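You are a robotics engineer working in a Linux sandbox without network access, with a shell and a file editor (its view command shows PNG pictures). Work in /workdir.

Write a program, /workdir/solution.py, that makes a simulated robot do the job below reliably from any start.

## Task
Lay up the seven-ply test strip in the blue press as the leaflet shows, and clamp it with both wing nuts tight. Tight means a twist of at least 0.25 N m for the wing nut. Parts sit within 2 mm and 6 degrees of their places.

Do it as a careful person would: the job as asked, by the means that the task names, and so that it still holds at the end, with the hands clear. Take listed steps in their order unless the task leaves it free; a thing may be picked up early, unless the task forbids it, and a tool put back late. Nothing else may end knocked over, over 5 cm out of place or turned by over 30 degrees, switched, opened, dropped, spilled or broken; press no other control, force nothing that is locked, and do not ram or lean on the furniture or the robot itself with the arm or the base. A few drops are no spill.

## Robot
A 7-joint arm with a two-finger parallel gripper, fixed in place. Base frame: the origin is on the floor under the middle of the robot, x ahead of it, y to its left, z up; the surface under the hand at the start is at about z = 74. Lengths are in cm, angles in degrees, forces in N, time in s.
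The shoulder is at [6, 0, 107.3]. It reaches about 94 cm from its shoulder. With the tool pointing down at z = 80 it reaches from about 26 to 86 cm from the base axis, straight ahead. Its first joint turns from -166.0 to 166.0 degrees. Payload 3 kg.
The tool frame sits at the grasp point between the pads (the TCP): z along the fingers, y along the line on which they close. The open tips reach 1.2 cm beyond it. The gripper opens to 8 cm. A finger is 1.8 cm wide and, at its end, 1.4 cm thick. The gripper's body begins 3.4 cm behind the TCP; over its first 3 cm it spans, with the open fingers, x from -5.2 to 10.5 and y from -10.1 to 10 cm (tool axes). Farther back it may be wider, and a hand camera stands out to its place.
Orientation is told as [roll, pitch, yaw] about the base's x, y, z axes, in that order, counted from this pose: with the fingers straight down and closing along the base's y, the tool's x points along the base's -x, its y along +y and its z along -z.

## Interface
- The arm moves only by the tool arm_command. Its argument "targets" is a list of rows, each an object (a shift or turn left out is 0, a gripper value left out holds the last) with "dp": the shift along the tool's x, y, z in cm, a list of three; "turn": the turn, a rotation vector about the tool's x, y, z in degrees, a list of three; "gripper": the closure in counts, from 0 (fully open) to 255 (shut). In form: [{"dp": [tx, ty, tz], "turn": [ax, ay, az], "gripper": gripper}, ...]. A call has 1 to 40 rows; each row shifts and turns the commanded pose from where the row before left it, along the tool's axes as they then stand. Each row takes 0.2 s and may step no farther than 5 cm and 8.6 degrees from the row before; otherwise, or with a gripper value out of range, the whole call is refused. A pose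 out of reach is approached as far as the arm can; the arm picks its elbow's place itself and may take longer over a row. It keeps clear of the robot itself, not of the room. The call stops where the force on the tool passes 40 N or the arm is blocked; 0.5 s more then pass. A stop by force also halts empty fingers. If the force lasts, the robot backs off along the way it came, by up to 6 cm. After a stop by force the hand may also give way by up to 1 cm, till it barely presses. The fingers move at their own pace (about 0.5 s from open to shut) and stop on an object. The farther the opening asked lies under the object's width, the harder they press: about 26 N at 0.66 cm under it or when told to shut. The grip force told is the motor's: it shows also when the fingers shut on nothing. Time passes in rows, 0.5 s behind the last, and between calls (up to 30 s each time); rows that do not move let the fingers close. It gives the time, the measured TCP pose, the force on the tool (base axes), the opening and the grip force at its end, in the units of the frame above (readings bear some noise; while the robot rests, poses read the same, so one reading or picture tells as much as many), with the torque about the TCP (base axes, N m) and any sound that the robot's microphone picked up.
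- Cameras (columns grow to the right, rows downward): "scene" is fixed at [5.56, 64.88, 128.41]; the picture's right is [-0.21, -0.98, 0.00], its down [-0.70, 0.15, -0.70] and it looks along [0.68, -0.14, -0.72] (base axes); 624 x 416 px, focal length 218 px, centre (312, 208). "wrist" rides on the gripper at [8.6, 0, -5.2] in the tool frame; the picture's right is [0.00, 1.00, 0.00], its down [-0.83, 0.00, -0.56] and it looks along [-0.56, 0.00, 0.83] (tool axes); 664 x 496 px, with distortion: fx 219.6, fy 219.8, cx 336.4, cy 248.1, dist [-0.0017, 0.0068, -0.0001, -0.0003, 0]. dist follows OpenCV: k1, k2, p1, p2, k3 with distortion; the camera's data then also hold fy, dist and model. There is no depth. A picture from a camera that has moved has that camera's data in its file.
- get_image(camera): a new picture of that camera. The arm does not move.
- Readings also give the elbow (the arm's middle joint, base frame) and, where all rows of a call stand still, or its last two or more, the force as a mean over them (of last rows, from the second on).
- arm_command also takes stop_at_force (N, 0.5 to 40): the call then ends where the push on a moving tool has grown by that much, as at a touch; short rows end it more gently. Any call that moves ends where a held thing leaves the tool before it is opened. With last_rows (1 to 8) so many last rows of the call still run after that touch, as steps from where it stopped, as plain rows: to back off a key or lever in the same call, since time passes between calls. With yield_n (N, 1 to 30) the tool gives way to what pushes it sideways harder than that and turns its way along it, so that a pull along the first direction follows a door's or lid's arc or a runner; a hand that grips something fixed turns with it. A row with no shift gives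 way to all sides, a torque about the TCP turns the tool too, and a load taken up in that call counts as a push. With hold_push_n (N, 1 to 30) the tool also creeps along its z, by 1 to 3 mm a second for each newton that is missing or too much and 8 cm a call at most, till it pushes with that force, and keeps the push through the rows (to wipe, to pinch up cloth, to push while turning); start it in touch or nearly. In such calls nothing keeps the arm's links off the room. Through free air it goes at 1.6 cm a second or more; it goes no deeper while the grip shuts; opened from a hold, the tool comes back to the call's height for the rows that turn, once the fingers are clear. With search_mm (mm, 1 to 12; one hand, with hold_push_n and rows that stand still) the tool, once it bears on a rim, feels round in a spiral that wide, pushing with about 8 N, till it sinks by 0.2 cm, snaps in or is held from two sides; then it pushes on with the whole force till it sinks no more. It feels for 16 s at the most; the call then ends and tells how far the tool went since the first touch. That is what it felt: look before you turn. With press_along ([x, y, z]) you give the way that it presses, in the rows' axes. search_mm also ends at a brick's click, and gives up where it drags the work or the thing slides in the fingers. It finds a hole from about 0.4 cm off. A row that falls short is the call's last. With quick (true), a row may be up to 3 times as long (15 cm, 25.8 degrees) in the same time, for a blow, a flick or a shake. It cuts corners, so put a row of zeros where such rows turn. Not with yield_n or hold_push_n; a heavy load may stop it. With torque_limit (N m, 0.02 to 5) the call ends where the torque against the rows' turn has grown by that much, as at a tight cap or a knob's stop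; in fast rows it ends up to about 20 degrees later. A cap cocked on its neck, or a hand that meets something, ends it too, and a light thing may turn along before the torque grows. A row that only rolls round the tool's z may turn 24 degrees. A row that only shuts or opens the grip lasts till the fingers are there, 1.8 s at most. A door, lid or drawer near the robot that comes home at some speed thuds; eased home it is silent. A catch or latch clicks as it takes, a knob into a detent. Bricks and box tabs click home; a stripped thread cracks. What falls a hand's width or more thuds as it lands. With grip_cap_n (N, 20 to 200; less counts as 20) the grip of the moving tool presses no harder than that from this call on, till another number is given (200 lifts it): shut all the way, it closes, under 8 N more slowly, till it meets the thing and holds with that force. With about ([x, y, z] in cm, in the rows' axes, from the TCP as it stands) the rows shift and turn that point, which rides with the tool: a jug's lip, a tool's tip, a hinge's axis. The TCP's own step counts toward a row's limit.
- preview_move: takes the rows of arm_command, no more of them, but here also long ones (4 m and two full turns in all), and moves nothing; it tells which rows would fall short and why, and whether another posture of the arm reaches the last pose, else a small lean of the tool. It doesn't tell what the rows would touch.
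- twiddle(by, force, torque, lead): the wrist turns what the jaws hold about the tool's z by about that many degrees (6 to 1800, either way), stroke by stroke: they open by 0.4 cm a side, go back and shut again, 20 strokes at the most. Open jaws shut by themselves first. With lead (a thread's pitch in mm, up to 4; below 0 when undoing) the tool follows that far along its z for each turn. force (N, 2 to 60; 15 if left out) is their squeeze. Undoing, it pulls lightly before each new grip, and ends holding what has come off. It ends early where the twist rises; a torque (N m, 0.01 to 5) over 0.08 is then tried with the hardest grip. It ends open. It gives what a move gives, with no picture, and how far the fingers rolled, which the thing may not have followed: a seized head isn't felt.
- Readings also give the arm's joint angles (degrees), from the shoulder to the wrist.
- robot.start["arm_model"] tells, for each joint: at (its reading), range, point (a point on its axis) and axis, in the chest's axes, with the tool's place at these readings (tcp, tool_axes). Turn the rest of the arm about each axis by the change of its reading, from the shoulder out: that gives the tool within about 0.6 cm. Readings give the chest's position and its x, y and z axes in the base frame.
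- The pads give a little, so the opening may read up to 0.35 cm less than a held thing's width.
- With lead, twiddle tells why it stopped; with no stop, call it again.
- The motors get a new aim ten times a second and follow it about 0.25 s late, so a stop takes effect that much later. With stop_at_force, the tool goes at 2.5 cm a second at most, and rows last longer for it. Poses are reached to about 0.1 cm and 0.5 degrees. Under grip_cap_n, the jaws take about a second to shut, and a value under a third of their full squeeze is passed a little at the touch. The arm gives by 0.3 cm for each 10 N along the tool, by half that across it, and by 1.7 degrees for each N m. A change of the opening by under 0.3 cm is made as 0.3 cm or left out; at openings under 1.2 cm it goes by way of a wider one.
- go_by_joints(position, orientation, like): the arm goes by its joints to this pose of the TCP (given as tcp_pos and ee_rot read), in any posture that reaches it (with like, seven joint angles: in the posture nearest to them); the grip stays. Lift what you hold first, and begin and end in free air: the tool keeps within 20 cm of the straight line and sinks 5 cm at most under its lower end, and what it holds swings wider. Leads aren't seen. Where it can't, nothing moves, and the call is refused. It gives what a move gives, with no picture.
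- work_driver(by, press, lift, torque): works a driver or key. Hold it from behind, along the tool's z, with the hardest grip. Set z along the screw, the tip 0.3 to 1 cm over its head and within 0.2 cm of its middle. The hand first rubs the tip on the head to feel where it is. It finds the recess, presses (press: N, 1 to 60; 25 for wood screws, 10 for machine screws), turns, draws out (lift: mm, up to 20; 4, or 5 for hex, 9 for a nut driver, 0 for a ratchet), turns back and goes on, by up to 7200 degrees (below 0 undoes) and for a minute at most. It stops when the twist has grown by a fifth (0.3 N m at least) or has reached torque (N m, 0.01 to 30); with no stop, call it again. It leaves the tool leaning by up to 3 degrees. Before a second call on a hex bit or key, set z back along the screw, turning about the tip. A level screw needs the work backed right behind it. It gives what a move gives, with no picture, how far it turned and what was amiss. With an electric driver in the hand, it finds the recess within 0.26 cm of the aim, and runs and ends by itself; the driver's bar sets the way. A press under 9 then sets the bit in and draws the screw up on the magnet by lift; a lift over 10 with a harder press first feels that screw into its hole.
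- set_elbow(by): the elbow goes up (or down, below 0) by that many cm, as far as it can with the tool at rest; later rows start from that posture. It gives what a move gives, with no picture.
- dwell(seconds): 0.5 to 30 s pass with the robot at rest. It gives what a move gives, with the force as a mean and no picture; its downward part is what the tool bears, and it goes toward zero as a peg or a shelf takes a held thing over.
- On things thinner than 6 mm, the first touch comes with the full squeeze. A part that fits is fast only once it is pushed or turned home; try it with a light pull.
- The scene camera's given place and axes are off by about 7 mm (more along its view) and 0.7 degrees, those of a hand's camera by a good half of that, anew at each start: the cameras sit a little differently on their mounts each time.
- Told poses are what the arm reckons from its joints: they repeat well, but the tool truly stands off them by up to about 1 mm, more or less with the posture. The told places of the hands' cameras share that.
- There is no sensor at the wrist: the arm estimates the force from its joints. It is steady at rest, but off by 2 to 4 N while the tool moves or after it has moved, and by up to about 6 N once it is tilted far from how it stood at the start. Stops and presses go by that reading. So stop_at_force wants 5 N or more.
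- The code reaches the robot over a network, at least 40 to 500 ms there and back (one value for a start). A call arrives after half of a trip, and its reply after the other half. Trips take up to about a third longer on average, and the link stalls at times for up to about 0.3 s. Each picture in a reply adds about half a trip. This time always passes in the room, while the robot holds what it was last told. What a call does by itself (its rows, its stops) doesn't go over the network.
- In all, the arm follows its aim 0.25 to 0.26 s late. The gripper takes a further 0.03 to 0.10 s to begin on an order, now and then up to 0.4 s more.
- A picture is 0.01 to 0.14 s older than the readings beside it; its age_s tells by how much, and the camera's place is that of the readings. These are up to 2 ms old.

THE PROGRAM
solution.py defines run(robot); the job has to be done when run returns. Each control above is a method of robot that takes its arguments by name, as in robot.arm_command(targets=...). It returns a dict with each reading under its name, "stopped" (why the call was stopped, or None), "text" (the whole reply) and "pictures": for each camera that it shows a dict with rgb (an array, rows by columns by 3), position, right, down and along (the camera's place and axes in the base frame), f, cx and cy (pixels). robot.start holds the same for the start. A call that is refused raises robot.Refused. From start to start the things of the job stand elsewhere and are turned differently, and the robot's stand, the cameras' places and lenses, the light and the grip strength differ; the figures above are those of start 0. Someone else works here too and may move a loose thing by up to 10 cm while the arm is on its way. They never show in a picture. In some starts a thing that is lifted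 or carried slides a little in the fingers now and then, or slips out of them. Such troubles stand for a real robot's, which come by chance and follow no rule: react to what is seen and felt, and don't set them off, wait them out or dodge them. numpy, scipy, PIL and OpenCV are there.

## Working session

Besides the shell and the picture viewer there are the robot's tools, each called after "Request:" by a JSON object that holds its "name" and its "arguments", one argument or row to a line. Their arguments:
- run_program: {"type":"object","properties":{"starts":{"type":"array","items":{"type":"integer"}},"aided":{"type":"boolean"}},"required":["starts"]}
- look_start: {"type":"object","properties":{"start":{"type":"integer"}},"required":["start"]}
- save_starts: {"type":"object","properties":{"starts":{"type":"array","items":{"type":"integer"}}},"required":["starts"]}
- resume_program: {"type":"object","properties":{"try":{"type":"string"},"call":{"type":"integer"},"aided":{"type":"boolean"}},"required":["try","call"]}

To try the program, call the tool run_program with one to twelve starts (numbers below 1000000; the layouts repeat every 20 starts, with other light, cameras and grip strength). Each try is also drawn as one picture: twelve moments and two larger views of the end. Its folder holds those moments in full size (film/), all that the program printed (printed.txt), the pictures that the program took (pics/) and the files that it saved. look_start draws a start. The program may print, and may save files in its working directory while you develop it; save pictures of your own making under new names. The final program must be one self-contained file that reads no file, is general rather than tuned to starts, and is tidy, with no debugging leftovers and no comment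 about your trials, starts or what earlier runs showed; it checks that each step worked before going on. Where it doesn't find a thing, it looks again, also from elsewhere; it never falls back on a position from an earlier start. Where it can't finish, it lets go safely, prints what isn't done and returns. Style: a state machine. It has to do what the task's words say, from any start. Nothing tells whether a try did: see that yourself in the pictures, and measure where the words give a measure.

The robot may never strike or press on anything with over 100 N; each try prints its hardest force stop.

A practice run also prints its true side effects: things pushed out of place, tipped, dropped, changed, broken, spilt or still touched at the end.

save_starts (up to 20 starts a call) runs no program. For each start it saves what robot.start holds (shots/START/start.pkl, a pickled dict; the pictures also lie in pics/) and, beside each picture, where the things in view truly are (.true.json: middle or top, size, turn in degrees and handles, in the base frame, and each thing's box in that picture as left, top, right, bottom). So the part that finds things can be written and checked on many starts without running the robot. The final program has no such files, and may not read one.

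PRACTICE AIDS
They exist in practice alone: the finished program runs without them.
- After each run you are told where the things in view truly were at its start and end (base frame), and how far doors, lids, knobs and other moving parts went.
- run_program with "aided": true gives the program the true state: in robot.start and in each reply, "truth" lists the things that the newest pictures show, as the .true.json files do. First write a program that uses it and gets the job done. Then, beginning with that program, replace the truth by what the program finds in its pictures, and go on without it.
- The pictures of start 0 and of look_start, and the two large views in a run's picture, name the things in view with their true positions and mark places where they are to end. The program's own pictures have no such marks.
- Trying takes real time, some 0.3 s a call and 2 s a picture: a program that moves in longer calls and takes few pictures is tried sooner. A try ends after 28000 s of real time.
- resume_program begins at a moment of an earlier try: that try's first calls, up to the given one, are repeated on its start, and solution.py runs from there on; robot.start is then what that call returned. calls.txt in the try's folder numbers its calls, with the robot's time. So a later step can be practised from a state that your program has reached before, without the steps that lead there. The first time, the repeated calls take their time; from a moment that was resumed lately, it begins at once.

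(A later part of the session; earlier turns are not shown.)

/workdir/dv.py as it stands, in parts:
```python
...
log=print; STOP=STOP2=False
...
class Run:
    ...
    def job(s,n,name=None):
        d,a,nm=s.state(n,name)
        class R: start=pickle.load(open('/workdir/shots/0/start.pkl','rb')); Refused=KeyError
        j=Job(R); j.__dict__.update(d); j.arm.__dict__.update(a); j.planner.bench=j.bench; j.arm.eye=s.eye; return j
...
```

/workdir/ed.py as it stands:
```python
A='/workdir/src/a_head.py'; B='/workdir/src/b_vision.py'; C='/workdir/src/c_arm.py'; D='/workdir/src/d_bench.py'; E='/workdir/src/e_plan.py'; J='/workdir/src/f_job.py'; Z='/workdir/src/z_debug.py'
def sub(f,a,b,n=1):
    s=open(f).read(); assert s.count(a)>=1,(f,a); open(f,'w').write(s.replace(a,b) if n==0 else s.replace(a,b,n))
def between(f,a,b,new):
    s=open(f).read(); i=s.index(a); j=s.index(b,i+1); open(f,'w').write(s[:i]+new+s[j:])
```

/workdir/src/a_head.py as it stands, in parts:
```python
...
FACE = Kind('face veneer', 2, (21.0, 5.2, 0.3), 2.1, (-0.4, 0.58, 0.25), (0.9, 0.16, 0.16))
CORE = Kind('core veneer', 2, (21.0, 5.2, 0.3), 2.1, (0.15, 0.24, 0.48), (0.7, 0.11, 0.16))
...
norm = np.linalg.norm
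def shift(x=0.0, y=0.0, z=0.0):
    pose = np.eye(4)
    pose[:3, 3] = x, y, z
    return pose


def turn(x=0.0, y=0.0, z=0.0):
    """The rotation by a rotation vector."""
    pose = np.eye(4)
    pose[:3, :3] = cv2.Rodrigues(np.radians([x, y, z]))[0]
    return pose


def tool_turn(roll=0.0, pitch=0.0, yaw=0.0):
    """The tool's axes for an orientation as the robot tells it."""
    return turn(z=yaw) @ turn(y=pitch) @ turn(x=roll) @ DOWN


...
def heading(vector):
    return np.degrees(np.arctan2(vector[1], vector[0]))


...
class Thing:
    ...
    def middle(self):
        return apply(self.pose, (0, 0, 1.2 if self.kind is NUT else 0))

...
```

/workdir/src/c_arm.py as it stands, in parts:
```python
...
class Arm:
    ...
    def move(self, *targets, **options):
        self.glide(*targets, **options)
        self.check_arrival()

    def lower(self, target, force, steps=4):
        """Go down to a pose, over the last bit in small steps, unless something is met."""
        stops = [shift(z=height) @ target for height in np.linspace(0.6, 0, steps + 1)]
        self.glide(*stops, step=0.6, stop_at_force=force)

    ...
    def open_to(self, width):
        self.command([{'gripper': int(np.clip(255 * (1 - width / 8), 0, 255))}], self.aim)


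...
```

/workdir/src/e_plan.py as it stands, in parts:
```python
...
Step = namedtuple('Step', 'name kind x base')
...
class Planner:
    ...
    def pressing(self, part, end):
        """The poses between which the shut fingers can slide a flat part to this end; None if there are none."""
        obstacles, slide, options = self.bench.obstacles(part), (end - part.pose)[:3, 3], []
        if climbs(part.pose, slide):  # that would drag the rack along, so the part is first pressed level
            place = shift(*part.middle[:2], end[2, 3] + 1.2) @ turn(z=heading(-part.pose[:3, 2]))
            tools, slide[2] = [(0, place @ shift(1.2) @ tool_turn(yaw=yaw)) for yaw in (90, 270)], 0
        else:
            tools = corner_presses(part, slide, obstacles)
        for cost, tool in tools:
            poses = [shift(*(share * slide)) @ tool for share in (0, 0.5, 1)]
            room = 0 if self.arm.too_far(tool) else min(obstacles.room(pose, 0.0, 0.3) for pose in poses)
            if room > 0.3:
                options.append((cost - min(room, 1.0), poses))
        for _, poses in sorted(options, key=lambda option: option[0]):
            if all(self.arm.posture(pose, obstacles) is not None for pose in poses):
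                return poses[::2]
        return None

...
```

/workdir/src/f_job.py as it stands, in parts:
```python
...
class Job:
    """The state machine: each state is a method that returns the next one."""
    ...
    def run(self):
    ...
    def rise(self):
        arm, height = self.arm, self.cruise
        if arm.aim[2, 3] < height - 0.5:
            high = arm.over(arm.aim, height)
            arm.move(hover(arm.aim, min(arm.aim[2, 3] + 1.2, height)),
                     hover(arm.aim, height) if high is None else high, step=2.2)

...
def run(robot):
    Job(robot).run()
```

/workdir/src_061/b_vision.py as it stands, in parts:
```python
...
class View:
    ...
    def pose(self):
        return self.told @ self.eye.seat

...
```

```bash
cd /workdir && cat > p1.py <<'EOF'
from ed import *
sub(E,'''            place = shift(*part.middle[:2], end[2, 3] + 1.2) @ turn(z=heading(-part.pose[:3, 2]))
            tools, slide[2] = [(0, place @ shift(1.2) @ tool_turn(yaw=yaw)) for yaw in (90, 270)], 0
''','''            uphill = shift(*part.middle[:2], end[2, 3] + 1.2) @ turn(z=heading(-part.pose[:3, 2]))
            tools, slide[2] = [(0, uphill @ shift(0.9) @ turn(y=-3) @ tool_turn(yaw=yaw)) for yaw in (90, 270)], 0
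''')
sub(E,"so the part is first pressed level","so the part is first pressed nearly level")
EOF
python p1.py; cat > ex_tip.py <<'EOF'
def extra(job):
    global SETBACKS
    SETBACKS = 5
    kinds = (FACE, CORE, CORE, FACE)
    job.steps = [Step('v%d' % k, kind, 0.0, 0.3 * k) for k, kind in enumerate(kinds)]
    Job.tighten = Job.finish
    offsets, real = dict(enumerate(OFFS)), Job.grasp
    def grasp(self):
        d = offsets.pop(len(self.bench.laid), None)
        if d is None: return real(self)
        arm, part = self.arm, self.part
        target = part.pose @ self.grip.hold
        arm.lower(target, 9); arm.open_to(0)
        way = part.pose[:3, 1] * np.sign(part.pose[:2, 1] @ part.pose[:2, 3]) * (1, 1, 0)
        up = shift(z=1.4) @ arm.aim
        arm.move(up, shift(*(d * way)) @ up); arm.open_to(6.4)
        log('TEST dropped', d)
        self.bench.waiting.remove(part); self.leads = [part.middle]; self.rise()
        return self.search
    Job.grasp = grasp
    job.resume = job.choose
    job.run()
OFFS = (-3.0, -2.9, 2.9, 3.5)
EOF
python - <<'EOF'
from dv import *
for n in ('056_start438','056_start436','056_start439','056_start437'):
    R=Run(n); c=[x[0] for x in R.S if x[1]=='approach'][0]; print(n,c,[round(norm(h.middle[:2])) for h in R.job(c).bench.homes if h.kind in (FACE,CORE)])
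EOF
```

```text
056_start438 49 [69, 61, 54, 76]
056_start436 52 [78, 93, 85, 71]
056_start439 49 [72, 69, 80, 76]
056_start437 50 [54, 66, 60, 48]
```

```bash
cd /workdir && ls && wc -l src/* && cat ex_tip.py && diff -r src src_061 | head -400
```

```text
base.py
bh.py
bm.py
bounce.py
brass.pkl
build.py
cal0.py
cal1.py
cal25.pkl
cal45.pkl
cal5.pkl
chk.py
col.py
dv.py
e1.py
ed.py
ex1.py
ex2.py
ex3.py
ex4.py
ex5.py
ex6.py
ex7.py
ex_bm.py
ex_cu.py
ex_sl.py
ex_tip.py
final_039.py
final_043.py
final_051.py
final_061.py
fix5.py
fold.py
leaf.py
lg.sh
lg2.sh
lint.py
locs.py
mc.err
mc.out
mc2.py
mcdrop.py
mcflat.py
mcnut.py
me1.py
me2.py
me3.py
mont.py
mos.py
n1.py
n2.py
noway.py
noway2.py
old_d_job.py
p.py
p1.py
parks.py
pics
restock.py
runs
seat5.pkl
shots
sl.py
slips.py
solution.py
src
src_061
src_run038_plus
st2.py
start0
sw2.py
swing.pkl
swingj.py
t1.py
t2.py
t3.py
t4.py
t5.py
t6.py
t7.py
t8.py
tl.py
v
x1.py
x2.py
x_grips.py
x_park.py
   159 src/a_head.py
   389 src/b_vision.py
   255 src/c_arm.py
   163 src/d_bench.py
   303 src/e_plan.py
   682 src/f_job.py
    71 src/z_debug.py
  2022 total
def extra(job):
    global SETBACKS
    SETBACKS = 5
    kinds = (FACE, CORE, CORE, FACE)
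    job.steps = [Step('v%d' % k, kind, 0.0, 0.3 * k) for k, kind in enumerate(kinds)]
    Job.tighten = Job.finish
    offsets, real = dict(enumerate(OFFS)), Job.grasp
    def grasp(self):
        d = offsets.pop(len(self.bench.laid), None)
        if d is None: return real(self)
        arm, part = self.arm, self.part
        target = part.pose @ self.grip.hold
        arm.lower(target, 9); arm.open_to(0)
        way = part.pose[:3, 1] * np.sign(part.pose[:2, 1] @ part.pose[:2, 3]) * (1, 1, 0)
        up = shift(z=1.4) @ arm.aim
        arm.move(up, shift(*(d * way)) @ up); arm.open_to(6.4)
        log('TEST dropped', d)
        self.bench.waiting.remove(part); self.leads = [part.middle]; self.rise()
        return self.search
    Job.grasp = grasp
    job.resume = job.choose
    job.run()
OFFS = (-3.0, -2.9, 2.9, 3.5)
diff -r src/a_head.py src_061/a_head.py
13d12
< from scipy.optimize import linprog
diff -r src/c_arm.py src_061/c_arm.py
230,245d229
<     def heights(self, points):
<         """The height of the highest thing that lies straight under each point."""
<         local, up = self.frames[:, :3, :3] @ points.T + self.frames[:, :3, 3:], self.frames[:, :3, 2:3] + 1e-9
<         entries, exits = np.sort([(local + side * self.halves[..., None]) / up for side in (1, -1)], 0)
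<         depths = entries.max(1)
<         return np.where((0 < depths) & (depths < exits.min(1)), points[:, 2] - depths, TABLE).max(0, initial=TABLE)
< 
<     def bedded(self, kind, pose):
<         """The pose in which a flat part comes to rest from this one: its middle as low as its supports allow."""
<         sole = apply(pose, lattice(np.linspace(-0.5, 0.5, 36), np.linspace(-0.5, 0.5, 21), [-1]) * kind.size)
<         middle, supports = sole.mean(0), self.heights(sole + (0, 0, 0.4))
<         plane = np.c_[(sole - middle)[:, :2], np.ones(len(sole))]
<         along_x, along_y, height = linprog((0, 0, 1), -plane, -supports, bounds=(None, None)).x
<         lean = turn(*np.degrees(np.arctan((along_y, -along_x))))
<         return shift(*middle[:2], height) @ lean @ turn(z=heading(pose[:3, 0])) @ shift(z=kind.size[2])
< 
diff -r src/d_bench.py src_061/d_bench.py
62,66d61
<     def inland(self, place):
<         """How far a place lies inside the area that the press and the racks span, and so from the bench's edges."""
<         hull = cv2.convexHull(self.footprint([home for home in self.homes if home.kind is not WASHER] + [self.press]))
<         return cv2.pointPolygonTest(hull, tuple(place[:2]), True)
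< 
68a64
>         hull = cv2.convexHull(self.footprint([home for home in self.homes if home.kind is not WASHER] + [self.press]))
70c66,67
<         places = places[[self.from_studs(place) > 10 and self.inland(place) > 2.0 for place in places]]
---
>         places = places[[cv2.pointPolygonTest(hull, tuple(place[:2]), True) > 2.0 and self.from_studs(place) > 10
>                          for place in places]]
135c132
<                     thing = remeasure(guess, views, ON_BENCH * (1, 1, 0.1 if kind is BOARD else 10, 1, 1, 1))
---
>                     thing = remeasure(guess, views, ON_BENCH * (1, 1, 10, 1, 1, 1))
diff -r src/e_plan.py src_061/e_plan.py
83,101d82
< def corner_presses(part, slide, obstacles):
<     """Ways to bear on a flat part with a fingertip's corner: at its middle, or ahead where it stays supported."""
<     way = slide / norm(slide)
<     extent = min(np.array(part.kind.size[:2]) / 2 / (abs(way @ part.pose[:3, :2]) + 1e-9))
<     under = apply(shift(*slide) @ part.pose, lattice((-1.8, 1.8), (-0.4, 0.4), [-part.kind.size[2] - 0.35]))
<     aheads = [ahead for ahead in np.arange(0, extent - 1, 2.2)
<               if not ahead or all(obstacles.gap(point[None] + ahead * way) < 0 for point in under)]
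<     for ahead, roll, pitch, yaw in product(aheads, (-8, 8), (-8, 8, -18, 18, -28, 28, -36, 36), range(0, 360, 30)):
<         lean = tool_turn(roll, pitch, yaw)
<         corners = apply(lean, lattice((-0.9, 0.9), (-1.4, 1.4), [1.2]))
<         corner = corners[(corners @ part.pose[:3, 2]).argmin()]
<         yield ahead / 12 + abs(pitch) / 40, shift(*(part.middle + ahead * way - corner)) @ lean
< 
< 
< def climbs(pose, way):
<     """Whether a level way leads up the slope of a part in this pose."""
<     return way[:2] @ pose[:2, 2] < -0.06 * norm(way[:2])
< 
< 
215,223c196,206
<     def pressing(self, part, end):
<         """The poses between which the shut fingers can slide a flat part to this end; None if there are none."""
<         obstacles, slide, options = self.bench.obstacles(part), (end - part.pose)[:3, 3], []
<         if climbs(part.pose, slide):  # that would drag the rack along, so the part is first pressed nearly level
<             uphill = shift(*part.middle[:2], end[2, 3] + 1.2) @ turn(z=heading(-part.pose[:3, 2]))
<             tools, slide[2] = [(0, uphill @ shift(0.9) @ turn(y=-3) @ tool_turn(yaw=yaw)) for yaw in (90, 270)], 0
<         else:
<             tools = corner_presses(part, slide, obstacles)
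<         for cost, tool in tools:
---
>     def pressing(self, part, slide):
>         """A pose in which a fingertip's corner can bear on a flat part all through a slide; None if there is none."""
>         obstacles, options, way = self.bench.obstacles(part), [], slide / norm(slide)
>         extent = min(np.array(part.kind.size[:2]) / 2 / (abs(way @ part.pose[:3, :2]) + 1e-9))
>         under = apply(shift(*slide) @ part.pose, lattice((-1.8, 1.8), (-0.4, 0.4), [-part.kind.size[2] - 0.35]))
>         aheads = [ahead for ahead in np.arange(0, extent - 1, 2.2)
>                   if all(obstacles.gap(point[None] + ahead * way) < 0 for point in under)]
>         for ahead, roll, pitch, yaw in product(aheads, (-8, 8), (-8, 8, -18, 18, -28, 28, -36, 36), range(0, 360, 30)):
>             lean = tool_turn(roll, pitch, yaw)
>             corners = apply(lean, lattice((-0.9, 0.9), (-1.4, 1.4), [1.2]))
>             tool = shift(*(part.middle + ahead * way - corners[corners[:, 2].argmin()])) @ lean
225,244c208,212
<             room = 0 if self.arm.too_far(tool) else min(obstacles.room(pose, 0.0, 0.3) for pose in poses)
<             if room > 0.3:
<                 options.append((cost - min(room, 1.0), poses))
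<         for _, poses in sorted(options, key=lambda option: option[0]):
<             if all(self.arm.posture(pose, obstacles) is not None for pose in poses):
<                 return poses[::2]
<         return None
< 
<     def course(self, part, way):
<         """Poses that a flat part takes on as it is slid this way, until it meets something or nears an edge."""
<         bench, kind, obstacles = self.bench, part.kind, self.bench.obstacles(part)
<         pose, rim = obstacles.bedded(kind, part.pose), outline(kind)[0] * (1, 1, 0) + (0, 0, 0.2 - kind.size[2])
<         room, inland = min(obstacles.gap(apply(pose, rim)) - 0.03, 0.02), min(bench.inland(part.middle), 0) - 1
<         for count in range(1, 29):
<             pose = shift(*(0.3 * way)) @ pose
<             if obstacles.gap(apply(pose, rim)) < room or bench.inland(pose[:3, 3]) < inland:
<                 return
<             pose = obstacles.bedded(kind, pose)
<             if count in (4, 8, 11, 15, 22, 28) and (tilt(pose) < 3 or not climbs(part.pose, way)):
<                 yield pose
---
>             room = min(obstacles.room(pose, 0.0, 0.3) for pose in poses)
>             if room > 0.3 and all(self.arm.posture(pose, obstacles) is not None for pose in poses):
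>                 wrist = abs(self.arm.solve(tool)[6] + 45)
>                 options.append((ahead / 12 + abs(pitch) / 40 - min(room, 1.0) + wrist / 400, tool))
>         return min(options, key=lambda option: option[0])[1] if options else None
247,257c215,230
<         """The best slide after which a flat part that lies far off, tipped or hemmed in is easier to take, or None."""
<         start, best = part.pose, None
<         ways = () if part.kind is NUT else apply(turn(z=heading(start[:3, 0])), circle(12))
<         ends = [(apart(start, end) / 2 + tilt(end) / 3, end) for way in ways for end in self.course(part, way)]
<         for effort, end in sorted(ends, key=lambda option: option[0]):
<             part.pose = end
<             grip, cost = self.best_grip(part, step, least=least - effort)
<             part.pose = start
<             slide = grip and self.pressing(part, end)
<             if slide:
<                 best, least = slide, cost + effort
---
>         """The best slide after which a flat part that lies far off or hemmed in is easier to take; else None."""
>         if part.kind is NUT or tilt(part.pose) > 3 or self.bench.in_press(part):
>             return None
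>         obstacles, pose = self.bench.obstacles(part), part.pose
>         sole = apply(shift(z=0.15 - part.kind.size[2]) @ pose, outline(part.kind)[0] * (1, 1, 0))
>         best, on_rack = None, sole[:, 2].min() > TABLE + 0.6
>         for distance, way in product((1.2, 2.5, 4.5, 6.5, 8.5), circle(4 if on_rack else 12)):
>             slide = pose[:3, :3] @ way * distance
>             if (on_rack and abs(way[1]) * distance > 1.3
>                     or min(obstacles.gap(sole + share * slide) for share in (0.3, 0.6, 1)) < 0.03):
>                 continue
>             part.pose = shift(*slide) @ pose
>             grip, cost = self.best_grip(part, step, least=least - distance / 2)
>             part.pose = pose
>             if grip and self.pressing(part, slide) is not None:
>                 best, least = slide, cost + distance / 2
diff -r src/f_job.py src_061/f_job.py
282c282
<             if self.slide:
---
>             if self.slide is not None:
290c290,291
<         arm, part, (tool, end) = self.arm, self.part, self.slide
---
>         arm, part = self.arm, self.part
>         tool = self.planner.pressing(part, self.slide)
300,302c301,302
<         arm.glide(end @ inv(tool) @ arm.aim, step=0.3, hold_push_n=8 if part.kind in (PLATE, BEAM) else 5,
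<                   press_along=(-arm.aim[2, :3]).tolist())
<         self.leads = [apply(end @ inv(tool), part.middle)]
---
>         arm.glide(shift(*self.slide) @ arm.aim, step=0.3, hold_push_n=8, press_along=(-arm.aim[2, :3]).tolist())
>         self.leads = [part.middle + self.slide]
```

```bash
cd /workdir && cat src/a_head.py src/c_arm.py
```

```text
"""Lay up a seven-ply test strip in the press and clamp it with two wing nuts.

Lengths are in cm, angles in degrees, and poses are 4 x 4 matrices in the base frame.
"""
from collections import namedtuple
from contextlib import suppress
from copy import copy
from functools import lru_cache
from itertools import product

import cv2
import numpy as np
from scipy.optimize import linprog
from scipy.spatial.transform import Rotation

# ---------------------------------------------------------------- the things of the job

TABLE = 74.0

# size: length, width, thickness.  top: usual height of the top face over the bench.
# tint and spread: log brightness, log red/green and log green/blue against the bench.
Kind = namedtuple('Kind', 'name count size top tint spread')
PRESS = Kind('press', 1, (37.0, 10.0, 1.8), 1.8, (-0.5, -0.27, -0.34), (1.2, 0.24, 0.24))
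FACE = Kind('face veneer', 2, (21.0, 5.2, 0.3), 2.1, (-0.4, 0.58, 0.25), (0.9, 0.16, 0.16))
CORE = Kind('core veneer', 2, (21.0, 5.2, 0.3), 2.1, (0.15, 0.24, 0.48), (0.7, 0.11, 0.16))
BAND = Kind('crossband', 9, (7.0, 5.2, 0.35), 2.15, (0.6, 0.08, 0.19), (0.55, 0.11, 0.14))
PLATE = Kind('pressure plate', 1, (21.0, 5.2, 1.0), 1.0, (0.55, 0.0, -0.03), (0.8, 0.09, 0.11))
BEAM = Kind('clamp beam', 1, (32.0, 4.0, 3.0), 3.0, (-0.4, 0.38, 0.33), (0.8, 0.11, 0.15))
BOARD = Kind('nut board', 1, (24.0, 6.0, 0.8), 0.8, (-0.55, 0.28, 0.26), (0.8, 0.14, 0.18))
WASHER = Kind('washer', 2, (2.8, 2.8, 0.4), 2.0, (0.2, 0.01, -0.01), (0.9, 0.11, 0.14))
NUT = Kind('wing nut', 2, (5.4, 2.0, 2.6), 1.0, (0.0, 0.28, 1.0), (1.3, 0.22, 0.42))
LEAFLET = Kind('leaflet', 1, (42.0, 29.0, 0.3), 0.0, (0.65, 0.04, 0.06), (0.45, 0.1, 0.13))
BLOCKS = (PRESS, FACE, CORE, BAND, PLATE, BEAM, BOARD)

STUD_X, STUD_TOP, PITCH = 13.8, 7.6, 0.15
GUIDES_X, GUIDE_Y, GUIDE_TOP = (3.5, 9.8), 3.08, 3.05
HUB_RADIUS, HUB_HEIGHT, WING_THICKNESS, NUT_SPAN = 0.98, 1.17, 0.4, 5.3
WING = ((0.9, 0.08), (2.6, 1.17), (2.67, 2.13), (2.36, 2.5), (1.8, 2.5), (0.72, 1.17))
LEAFLET_SLOPE, LEAFLET_FOOT = 60.0, 0.45

# ---------------------------------------------------------------- geometry

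DOWN = np.diag([-1.0, 1.0, -1.0, 1.0])
inv = np.linalg.inv
norm = np.linalg.norm


def shift(x=0.0, y=0.0, z=0.0):
    pose = np.eye(4)
    pose[:3, 3] = x, y, z
    return pose


def turn(x=0.0, y=0.0, z=0.0):
    """The rotation by a rotation vector."""
    pose = np.eye(4)
    pose[:3, :3] = cv2.Rodrigues(np.radians([x, y, z]))[0]
    return pose


def tool_turn(roll=0.0, pitch=0.0, yaw=0.0):
    """The tool's axes for an orientation as the robot tells it."""
    return turn(z=yaw) @ turn(y=pitch) @ turn(x=roll) @ DOWN


def twist_of(pose):
    return np.r_[pose[:3, 3], Rotation.from_matrix(pose[:3, :3]).as_rotvec(degrees=True)]


def pose_of(twist):
    return shift(*twist[:3]) @ turn(*twist[3:])


def apply(pose, points):
    return np.asarray(points, float) @ pose[:3, :3].T + pose[:3, 3]


def heading(vector):
    return np.degrees(np.arctan2(vector[1], vector[0]))


def tilt(pose):
    return np.degrees(np.arccos(np.clip(pose[2, 2], -1, 1)))


def apart(pose, other):
    """The level distance between two poses."""
    return norm(pose[:2, 3] - other[:2, 3])


def circle(count):
    angles = np.arange(count) * 2 * np.pi / count
    return np.c_[np.cos(angles), np.sin(angles), np.zeros(count)]


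def lattice(xs, ys, zs):
    return np.array(list(product(xs, ys, zs)), float)


def level(pose, height):
    """The pose laid flat at a height."""
    return shift(*pose[:2, 3], height) @ turn(z=heading(pose[:3, 0]))


def screwed(pose, stud, angle):
    """The pose carried down a stud's thread by an angle."""
    return stud @ shift(z=-PITCH * angle / 360) @ turn(z=-angle) @ inv(stud) @ pose


def differs(pose, other, distance, angle):
    twist = twist_of(inv(pose) @ other)
    return norm(twist[:3]) > distance or norm(twist[3:]) > angle


def solids(kind):
    """A thing's convex pieces, as point sets in its own frame."""
    if kind is NUT:
        ring = circle(16) * HUB_RADIUS
        wing = np.array([(x, y * WING_THICKNESS / 2, z) for x, z in WING for y in (-1, 1)])
        return np.vstack([ring, ring + (0, 0, HUB_HEIGHT)]), wing, wing * (-1, 1, 1)
    rim = outline(kind)[0][::2] * (1, 1, 0)
    return np.vstack([rim, rim - (0, 0, kind.size[2])]),


@lru_cache(None)
def outline(kind):
    """Points on the edges of the top face, their outward normals, and the side that each lies on."""
    length, width, _ = kind.size
    edges, bevel = [], 0.15 * (kind in (PRESS, BEAM))
    for side, normal in enumerate(circle(4)):
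        if kind is WASHER:
            edges += [(way * length / 2, way, side) for way in circle(40)[10 * side:10 * side + 10]]
        else:
            out, half = (width / 2, length / 2) if side % 2 else (length / 2, width / 2)
            edges += [(normal * out + np.cross((0, 0, along), normal) - (0, 0, bevel), normal, side)
                      for along in np.linspace(0.3 - half, half - 0.3, int(min(half * 6, 40)))]
    for x, radius in {BEAM: ((STUD_X, 0.575), (-STUD_X, 0.575)), WASHER: ((0, 0.53),)}.get(kind, ()):
        edges += [(way * radius + (x, 0, 0), -way, 4) for way in circle(16)]
    return tuple(np.array(column) for column in zip(*edges))


class Thing:
    """A nut's origin is the middle of its seat; that of all others the middle of the top face."""

    astray = examined = shifted = held = ends = False
    tint = twist = None

    def __init__(self, kind, pose, score=0.0):
        self.kind, self.pose = kind, pose
        self.score = self.weakest = score

    @property
    def middle(self):
        return apply(self.pose, (0, 0, 1.2 if self.kind is NUT else 0))

    @property
    def confirmed(self):
        return self.score > 0.6 and self.weakest > 0.25

# ---------------------------------------------------------------- the arm

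CRUISE = TABLE + 13.6  # the height at which the tool travels
STRETCH, FOREARM = 71.5, 7.8  # the wrist's longest way from the shoulder, and the forearm's radius


def hover(tool, height):
    return shift(z=height - tool[2, 3]) @ tool


def squared(tool):
    """The pose turned about its fingertips so that they close on a level line."""
    tips, closing = apply(tool, (0, 0, 1.2)), tool[:3, 1]
    return shift(*tips) @ turn(*np.degrees(np.cross(closing, closing * (1, 1, 0)))) @ shift(*-tips) @ tool


class Trouble(Exception):
    """A step did not go as it should."""


class Arm:
    """The robot's controls, its kinematics and the pose that it was last told to take."""

    def __init__(self, robot):
        self.robot, self.eye = robot, Eye()
        model = robot.start['arm_model']
        chest = np.array(robot.start['chest position'], float)
        self.rest, self.limits = np.array(model['at'], float), np.array(model['range'], float)
        self.pivots = np.array(model['point'], float) + chest
        self.axes = np.array(model['axis'], float) / norm(model['axis'], axis=1, keepdims=True)
        self.rest_tool = shift(*(chest + model['tcp']))
        self.rest_tool[:3, :3] = Rotation.from_matrix(np.transpose(model['tool_axes'])).as_matrix()
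        self.shoulder, self.wrist = self.pivots[0], apply(inv(self.rest_tool), self.pivots[5])
        self.read(robot.start)
        self.aim = self.tool

    def read(self, reply):
        self.reply = reply
        self.tool = shift(*reply['tcp_pos']) @ tool_turn(*reply['ee_rot'])
        self.joints = np.array(reply['joint angles'], float)
        self.opening, self.stopped = reply['gripper_width'], reply['stopped']

    def forward(self, joints):
        """The tool's pose, and each joint's pivot and axis."""
        pose, pivots, axes = np.eye(4), [], []
        for pivot, axis, change in zip(self.pivots, self.axes, joints - self.rest):
            pivots.append(pose[:3, :3] @ pivot + pose[:3, 3])
            axes.append(pose[:3, :3] @ axis)
            link = turn(*(axis * change))
            link[:3, 3] = pivot - link[:3, :3] @ pivot
            pose = pose @ link
        return pose @ self.rest_tool, np.array(pivots), np.array(axes)

    def too_far(self, target):
        shoulder = apply(inv(target), self.shoulder)
        return np.hypot(norm(shoulder[:2]) - norm(self.wrist[:2]), shoulder[2] - self.wrist[2]) > STRETCH

    def solve(self, target, like=None):
        """Joint angles for a pose inside the limits, with the elbow up or like given ones; None if there are none."""
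        if self.too_far(target):
            return None
        azimuth = heading(apply(target, (0, 0, self.wrist[2])) - self.shoulder)
        joints = np.array([azimuth, 15, 0, 115, 0, 55, azimuth - heading(target[:3, 1]) + 90] if like is None else like)
        free = [0, 1, 3, 4, 5, 6]
        for _ in range(40):
            tool, pivots, axes = self.forward(joints)
            error = np.r_[target[:3, 3] - tool[:3, 3], 30 * np.radians(twist_of(target @ inv(tool))[3:])]
            if norm(error) < 0.02:
                joints[6] = (joints[6] + 225) % 360 - 225
                inside = (joints > self.limits[:, 0] + 2.5) & (joints < self.limits[:, 1] - 2.5)
                return joints if inside.all() and joints[3] > 40 else None
            slopes = np.vstack([np.cross(axes, tool[:3, 3] - pivots).T, 30 * axes.T])[:, free]
            step = np.degrees(np.linalg.solve(slopes.T @ slopes + 2 * np.eye(6), slopes.T @ error))
            joints[free] += step * min(1, 25 / abs(step).max())
        return None

    def forearm(self, joints):
        """The middles of balls that enclose the forearm and the wrist."""
        _, pivots, axes = self.forward(joints)
        line = np.linspace(pivots[3], pivots[5], 9)[3:]
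        return np.vstack([line, line[-3:] + 8.5 * axes[5]])

    def over(self, tool, height=CRUISE):
        """The pose at cruising height over this one, or farther out where the arm would fold too far."""
        outward = tool[:2, 3] - self.shoulder[:2]
        for distance in (0, 3, 6, 9):
            high = hover(shift(*(outward / norm(outward) * distance)) @ tool, height)
            if self.solve(high) is not None:
                return high
        return None

    def posture(self, tool, obstacles):
        """Joint angles for a pose that can be reached straight from above with the forearm clear; else None."""
        low = self.solve(tool)
        if low is None or obstacles.gap(self.forearm(low), FOREARM) < 0:
            return None
        high = self.over(tool)
        if high is None:
            return None
        path = np.linspace(low, self.solve(high), 17)
        singular = norm(path[:, [1, 5]], axis=1).min() < 4.5  # upper arm upright and wrist straight at once
        return low if np.ptp(path, axis=0).max() < 50 and not singular else None

    def polar(self, azimuth, radius, height):
        return shift(*self.shoulder[:2], height) @ turn(z=azimuth) @ shift(radius)

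    def look(self):
        return View(self.eye, self.robot.get_image(camera='wrist')['pictures']['wrist'], self.tool, self.opening)

    def command(self, rows, target, **options):
        self.read(self.robot.arm_command(targets=rows, **options))
        self.aim = self.tool if self.stopped or 'hold_push_n' in options else target

    def check_arrival(self):
        """After a move through free air, go on from where the tool is if that is not where it was sent."""
        if differs(self.aim, self.tool, 0.2, 1.2):
            self.aim = self.tool
        if self.stopped:
            raise Trouble('the move was stopped: %s' % self.stopped)

    def rows(self, targets, step=3.0, swing=8.0):
        """Rows that take the tool in straight lines through the targets; each makes good the rounding of the last."""
        rows, start, pose = [], self.aim, self.aim
        for target in targets:
            twist = twist_of(inv(start) @ target)
            count = int(max(1, np.ceil(norm(twist[:3]) / step), np.ceil(norm(twist[3:]) / swing - 0.01)))
            for k in range(1, count + 1):
                row = twist_of(inv(pose) @ start @ pose_of(twist * k / count))
                row = np.r_[row[:3].round(2), row[3:].round(1)]
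                rows.append({'dp': row[:3].tolist(), 'turn': row[3:].tolist()})
                pose = pose @ pose_of(row)
            start = target
        return rows

    def glide(self, *targets, step=3.0, swing=8.0, **options):
        """Move in straight lines; tells whether the call ran to its end."""
        self.command(self.rows(targets, step, swing), targets[-1], **options)
        return not self.stopped

    def move(self, *targets, **options):
        self.glide(*targets, **options)
        self.check_arrival()

    def lower(self, target, force, steps=4):
        """Go down to a pose, over the last bit in small steps, unless something is met."""
        stops = [shift(z=height) @ target for height in np.linspace(0.6, 0, steps + 1)]
        self.glide(*stops, step=0.6, stop_at_force=force)

    def swing(self, joints, splits=3):
        """Go to a posture by the joints; in halves if the robot finds the whole way too wide."""
        target = self.forward(joints)[0]
        angles = Rotation.from_matrix((target @ DOWN)[:3, :3]).as_euler('xyz', degrees=True)
        try:
            self.read(self.robot.go_by_joints(position=target[:3, 3].tolist(), orientation=angles.tolist(),
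                                              like=joints.tolist()))
        except self.robot.Refused:
            if not splits:
                raise
            for stop in ((self.joints + joints) / 2, joints):
                self.swing(stop, splits - 1)
        self.aim = target
        self.check_arrival()

    def settle(self, target, slack=0.035, angle=0.15):
        """The arm ignores tiny steps, so come at the target anew until it reads right."""
        for _ in range(5):
            error = inv(target) @ self.tool
            askew = norm(twist_of(target @ error @ inv(target))[3:] * (0.3, 0.3, 1)) > angle
            if not askew and apart(self.tool, target) <= slack:
                return
            self.move(shift(z=0.3) @ target @ turn(z=1.4 * askew), target)

    def feel(self):
        """Bear down lightly and feel round for a hole."""
        self.command([{}] * 3, self.aim, hold_push_n=8, search_mm=4, press_along=(-self.aim[2, :3]).tolist())

    def open_to(self, width):
        self.command([{'gripper': int(np.clip(255 * (1 - width / 8), 0, 255))}], self.aim)


# ---------------------------------------------------------------- keeping clear

BODY = np.vstack([lattice(np.linspace(-1.7, 1.7, 4), np.linspace(-9.9, 9.9, 23), [-3.4]),
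                  lattice([-2.15, 2.15], np.linspace(-10.2, 10.2, 19), [-4.2, -6, -8, -10, -11.5, -13]),
                  lattice([-1, 0, 1], [-10.2, 10.2], [-4.2, -6, -8, -10, -18]),
                  lattice([-3.2, -4.2, -5.2], np.linspace(-2.7, 2.7, 6), [-4.5, -6.4, -8.5]),
                  lattice(np.linspace(4.5, 9.7, 6), np.linspace(-3, 3, 6), [-5.0]),
                  lattice([6, 8.5, 10.8], [-3, -1, 1, 3], [-6.6, -8.5])]
                 + [circle(14) * 5.6 - (0, 0, back) for back in (12, 16, 20, 25, 30)])


@lru_cache(256)
def finger_points(opening):
    rings = [lattice(np.linspace(-half, half, 4), opening / 2 + np.linspace(inner, outer, 4), [z])
             for z, half, inner, outer in ((1.2, 0.9, 0, 1.4), (0.2, 0.9, 0, 1.45), (-0.8, 0.95, 0, 1.6),
                                           (-1.7, 1.0, 0.15, 2.1), (-2.6, 1.05, 0.3, 2.6))]
    return np.vstack(rings + [ring * (1, -1, 1) for ring in rings])


def tip_depth(tool, opening=0.0):
    """How far the lowest corner of the fingertips lies under the TCP."""
    return -(lattice((-0.9, 0.9), (-opening / 2, opening / 2), [1.2]) @ tool[2, :3]).min()


def post(pose, length, width, top=0.0):
    """A box that stands under the pose and reaches down through the bench."""
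    return pose @ shift(z=top - 10), (length / 2, width / 2, 10)


class Obstacles:
    """The bench top and boxes on it."""

    def __init__(self, boxes=()):
        self.frames = np.array([inv(pose) for pose, _ in boxes]).reshape(-1, 4, 4)
        self.halves = np.array([half for _, half in boxes], float).reshape(-1, 3)

    def distances(self, points, within):
        """Each point's distance from the nearest box; below zero inside one."""
        middle = points.mean(0)
        bounds = norm(np.maximum(abs(self.frames[:, :3] @ np.r_[middle, 1]) - self.halves, 0), axis=1)
        near = bounds < norm(points - middle, axis=1).max() + within
        frames = self.frames[near]
        beyond = abs(frames[:, :3, :3] @ points.T + frames[:, :3, 3:]) - self.halves[near, :, None]
        return (norm(np.maximum(beyond, 0), axis=1) + np.minimum(beyond.max(1), 0)).min(0, initial=within)

    def gap(self, points, radius=0.0):
        """The room round points, or round balls about them."""
        return min(self.distances(points, 5 + radius).min(), points[:, 2].min() - TABLE) - radius

    def heights(self, points):
        """The height of the highest thing that lies straight under each point."""
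        local, up = self.frames[:, :3, :3] @ points.T + self.frames[:, :3, 3:], self.frames[:, :3, 2:3] + 1e-9
        entries, exits = np.sort([(local + side * self.halves[..., None]) / up for side in (1, -1)], 0)
        depths = entries.max(1)
        return np.where((0 < depths) & (depths < exits.min(1)), points[:, 2] - depths, TABLE).max(0, initial=TABLE)

    def bedded(self, kind, pose):
        """The pose in which a flat part comes to rest from this one: its middle as low as its supports allow."""
        sole = apply(pose, lattice(np.linspace(-0.5, 0.5, 36), np.linspace(-0.5, 0.5, 21), [-1]) * kind.size)
        middle, supports = sole.mean(0), self.heights(sole + (0, 0, 0.4))
        plane = np.c_[(sole - middle)[:, :2], np.ones(len(sole))]
        along_x, along_y, height = linprog((0, 0, 1), -plane, -supports, bounds=(None, None)).x
        lean = turn(*np.degrees(np.arctan((along_y, -along_x))))
        return shift(*middle[:2], height) @ lean @ turn(z=heading(pose[:3, 0])) @ shift(z=kind.size[2])

    def room(self, tool, opening, lift=0.0):
        """The room round the hand, whose body is to keep a little farther off than its fingers."""
        return min(self.gap(apply(shift(z=lift) @ tool, finger_points(opening))), self.gap(apply(tool, BODY)) - 0.3)

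    def grip_room(self, tool, opening, width):
        """The room for a grip, in which the fingertips may come close to what is under them."""
        if any(self.gap(apply(tool, finger_points(span))) < 0.02 for span in (opening, width - 0.1)):
            return -1.0
        return self.room(tool, opening, 0.45)
```

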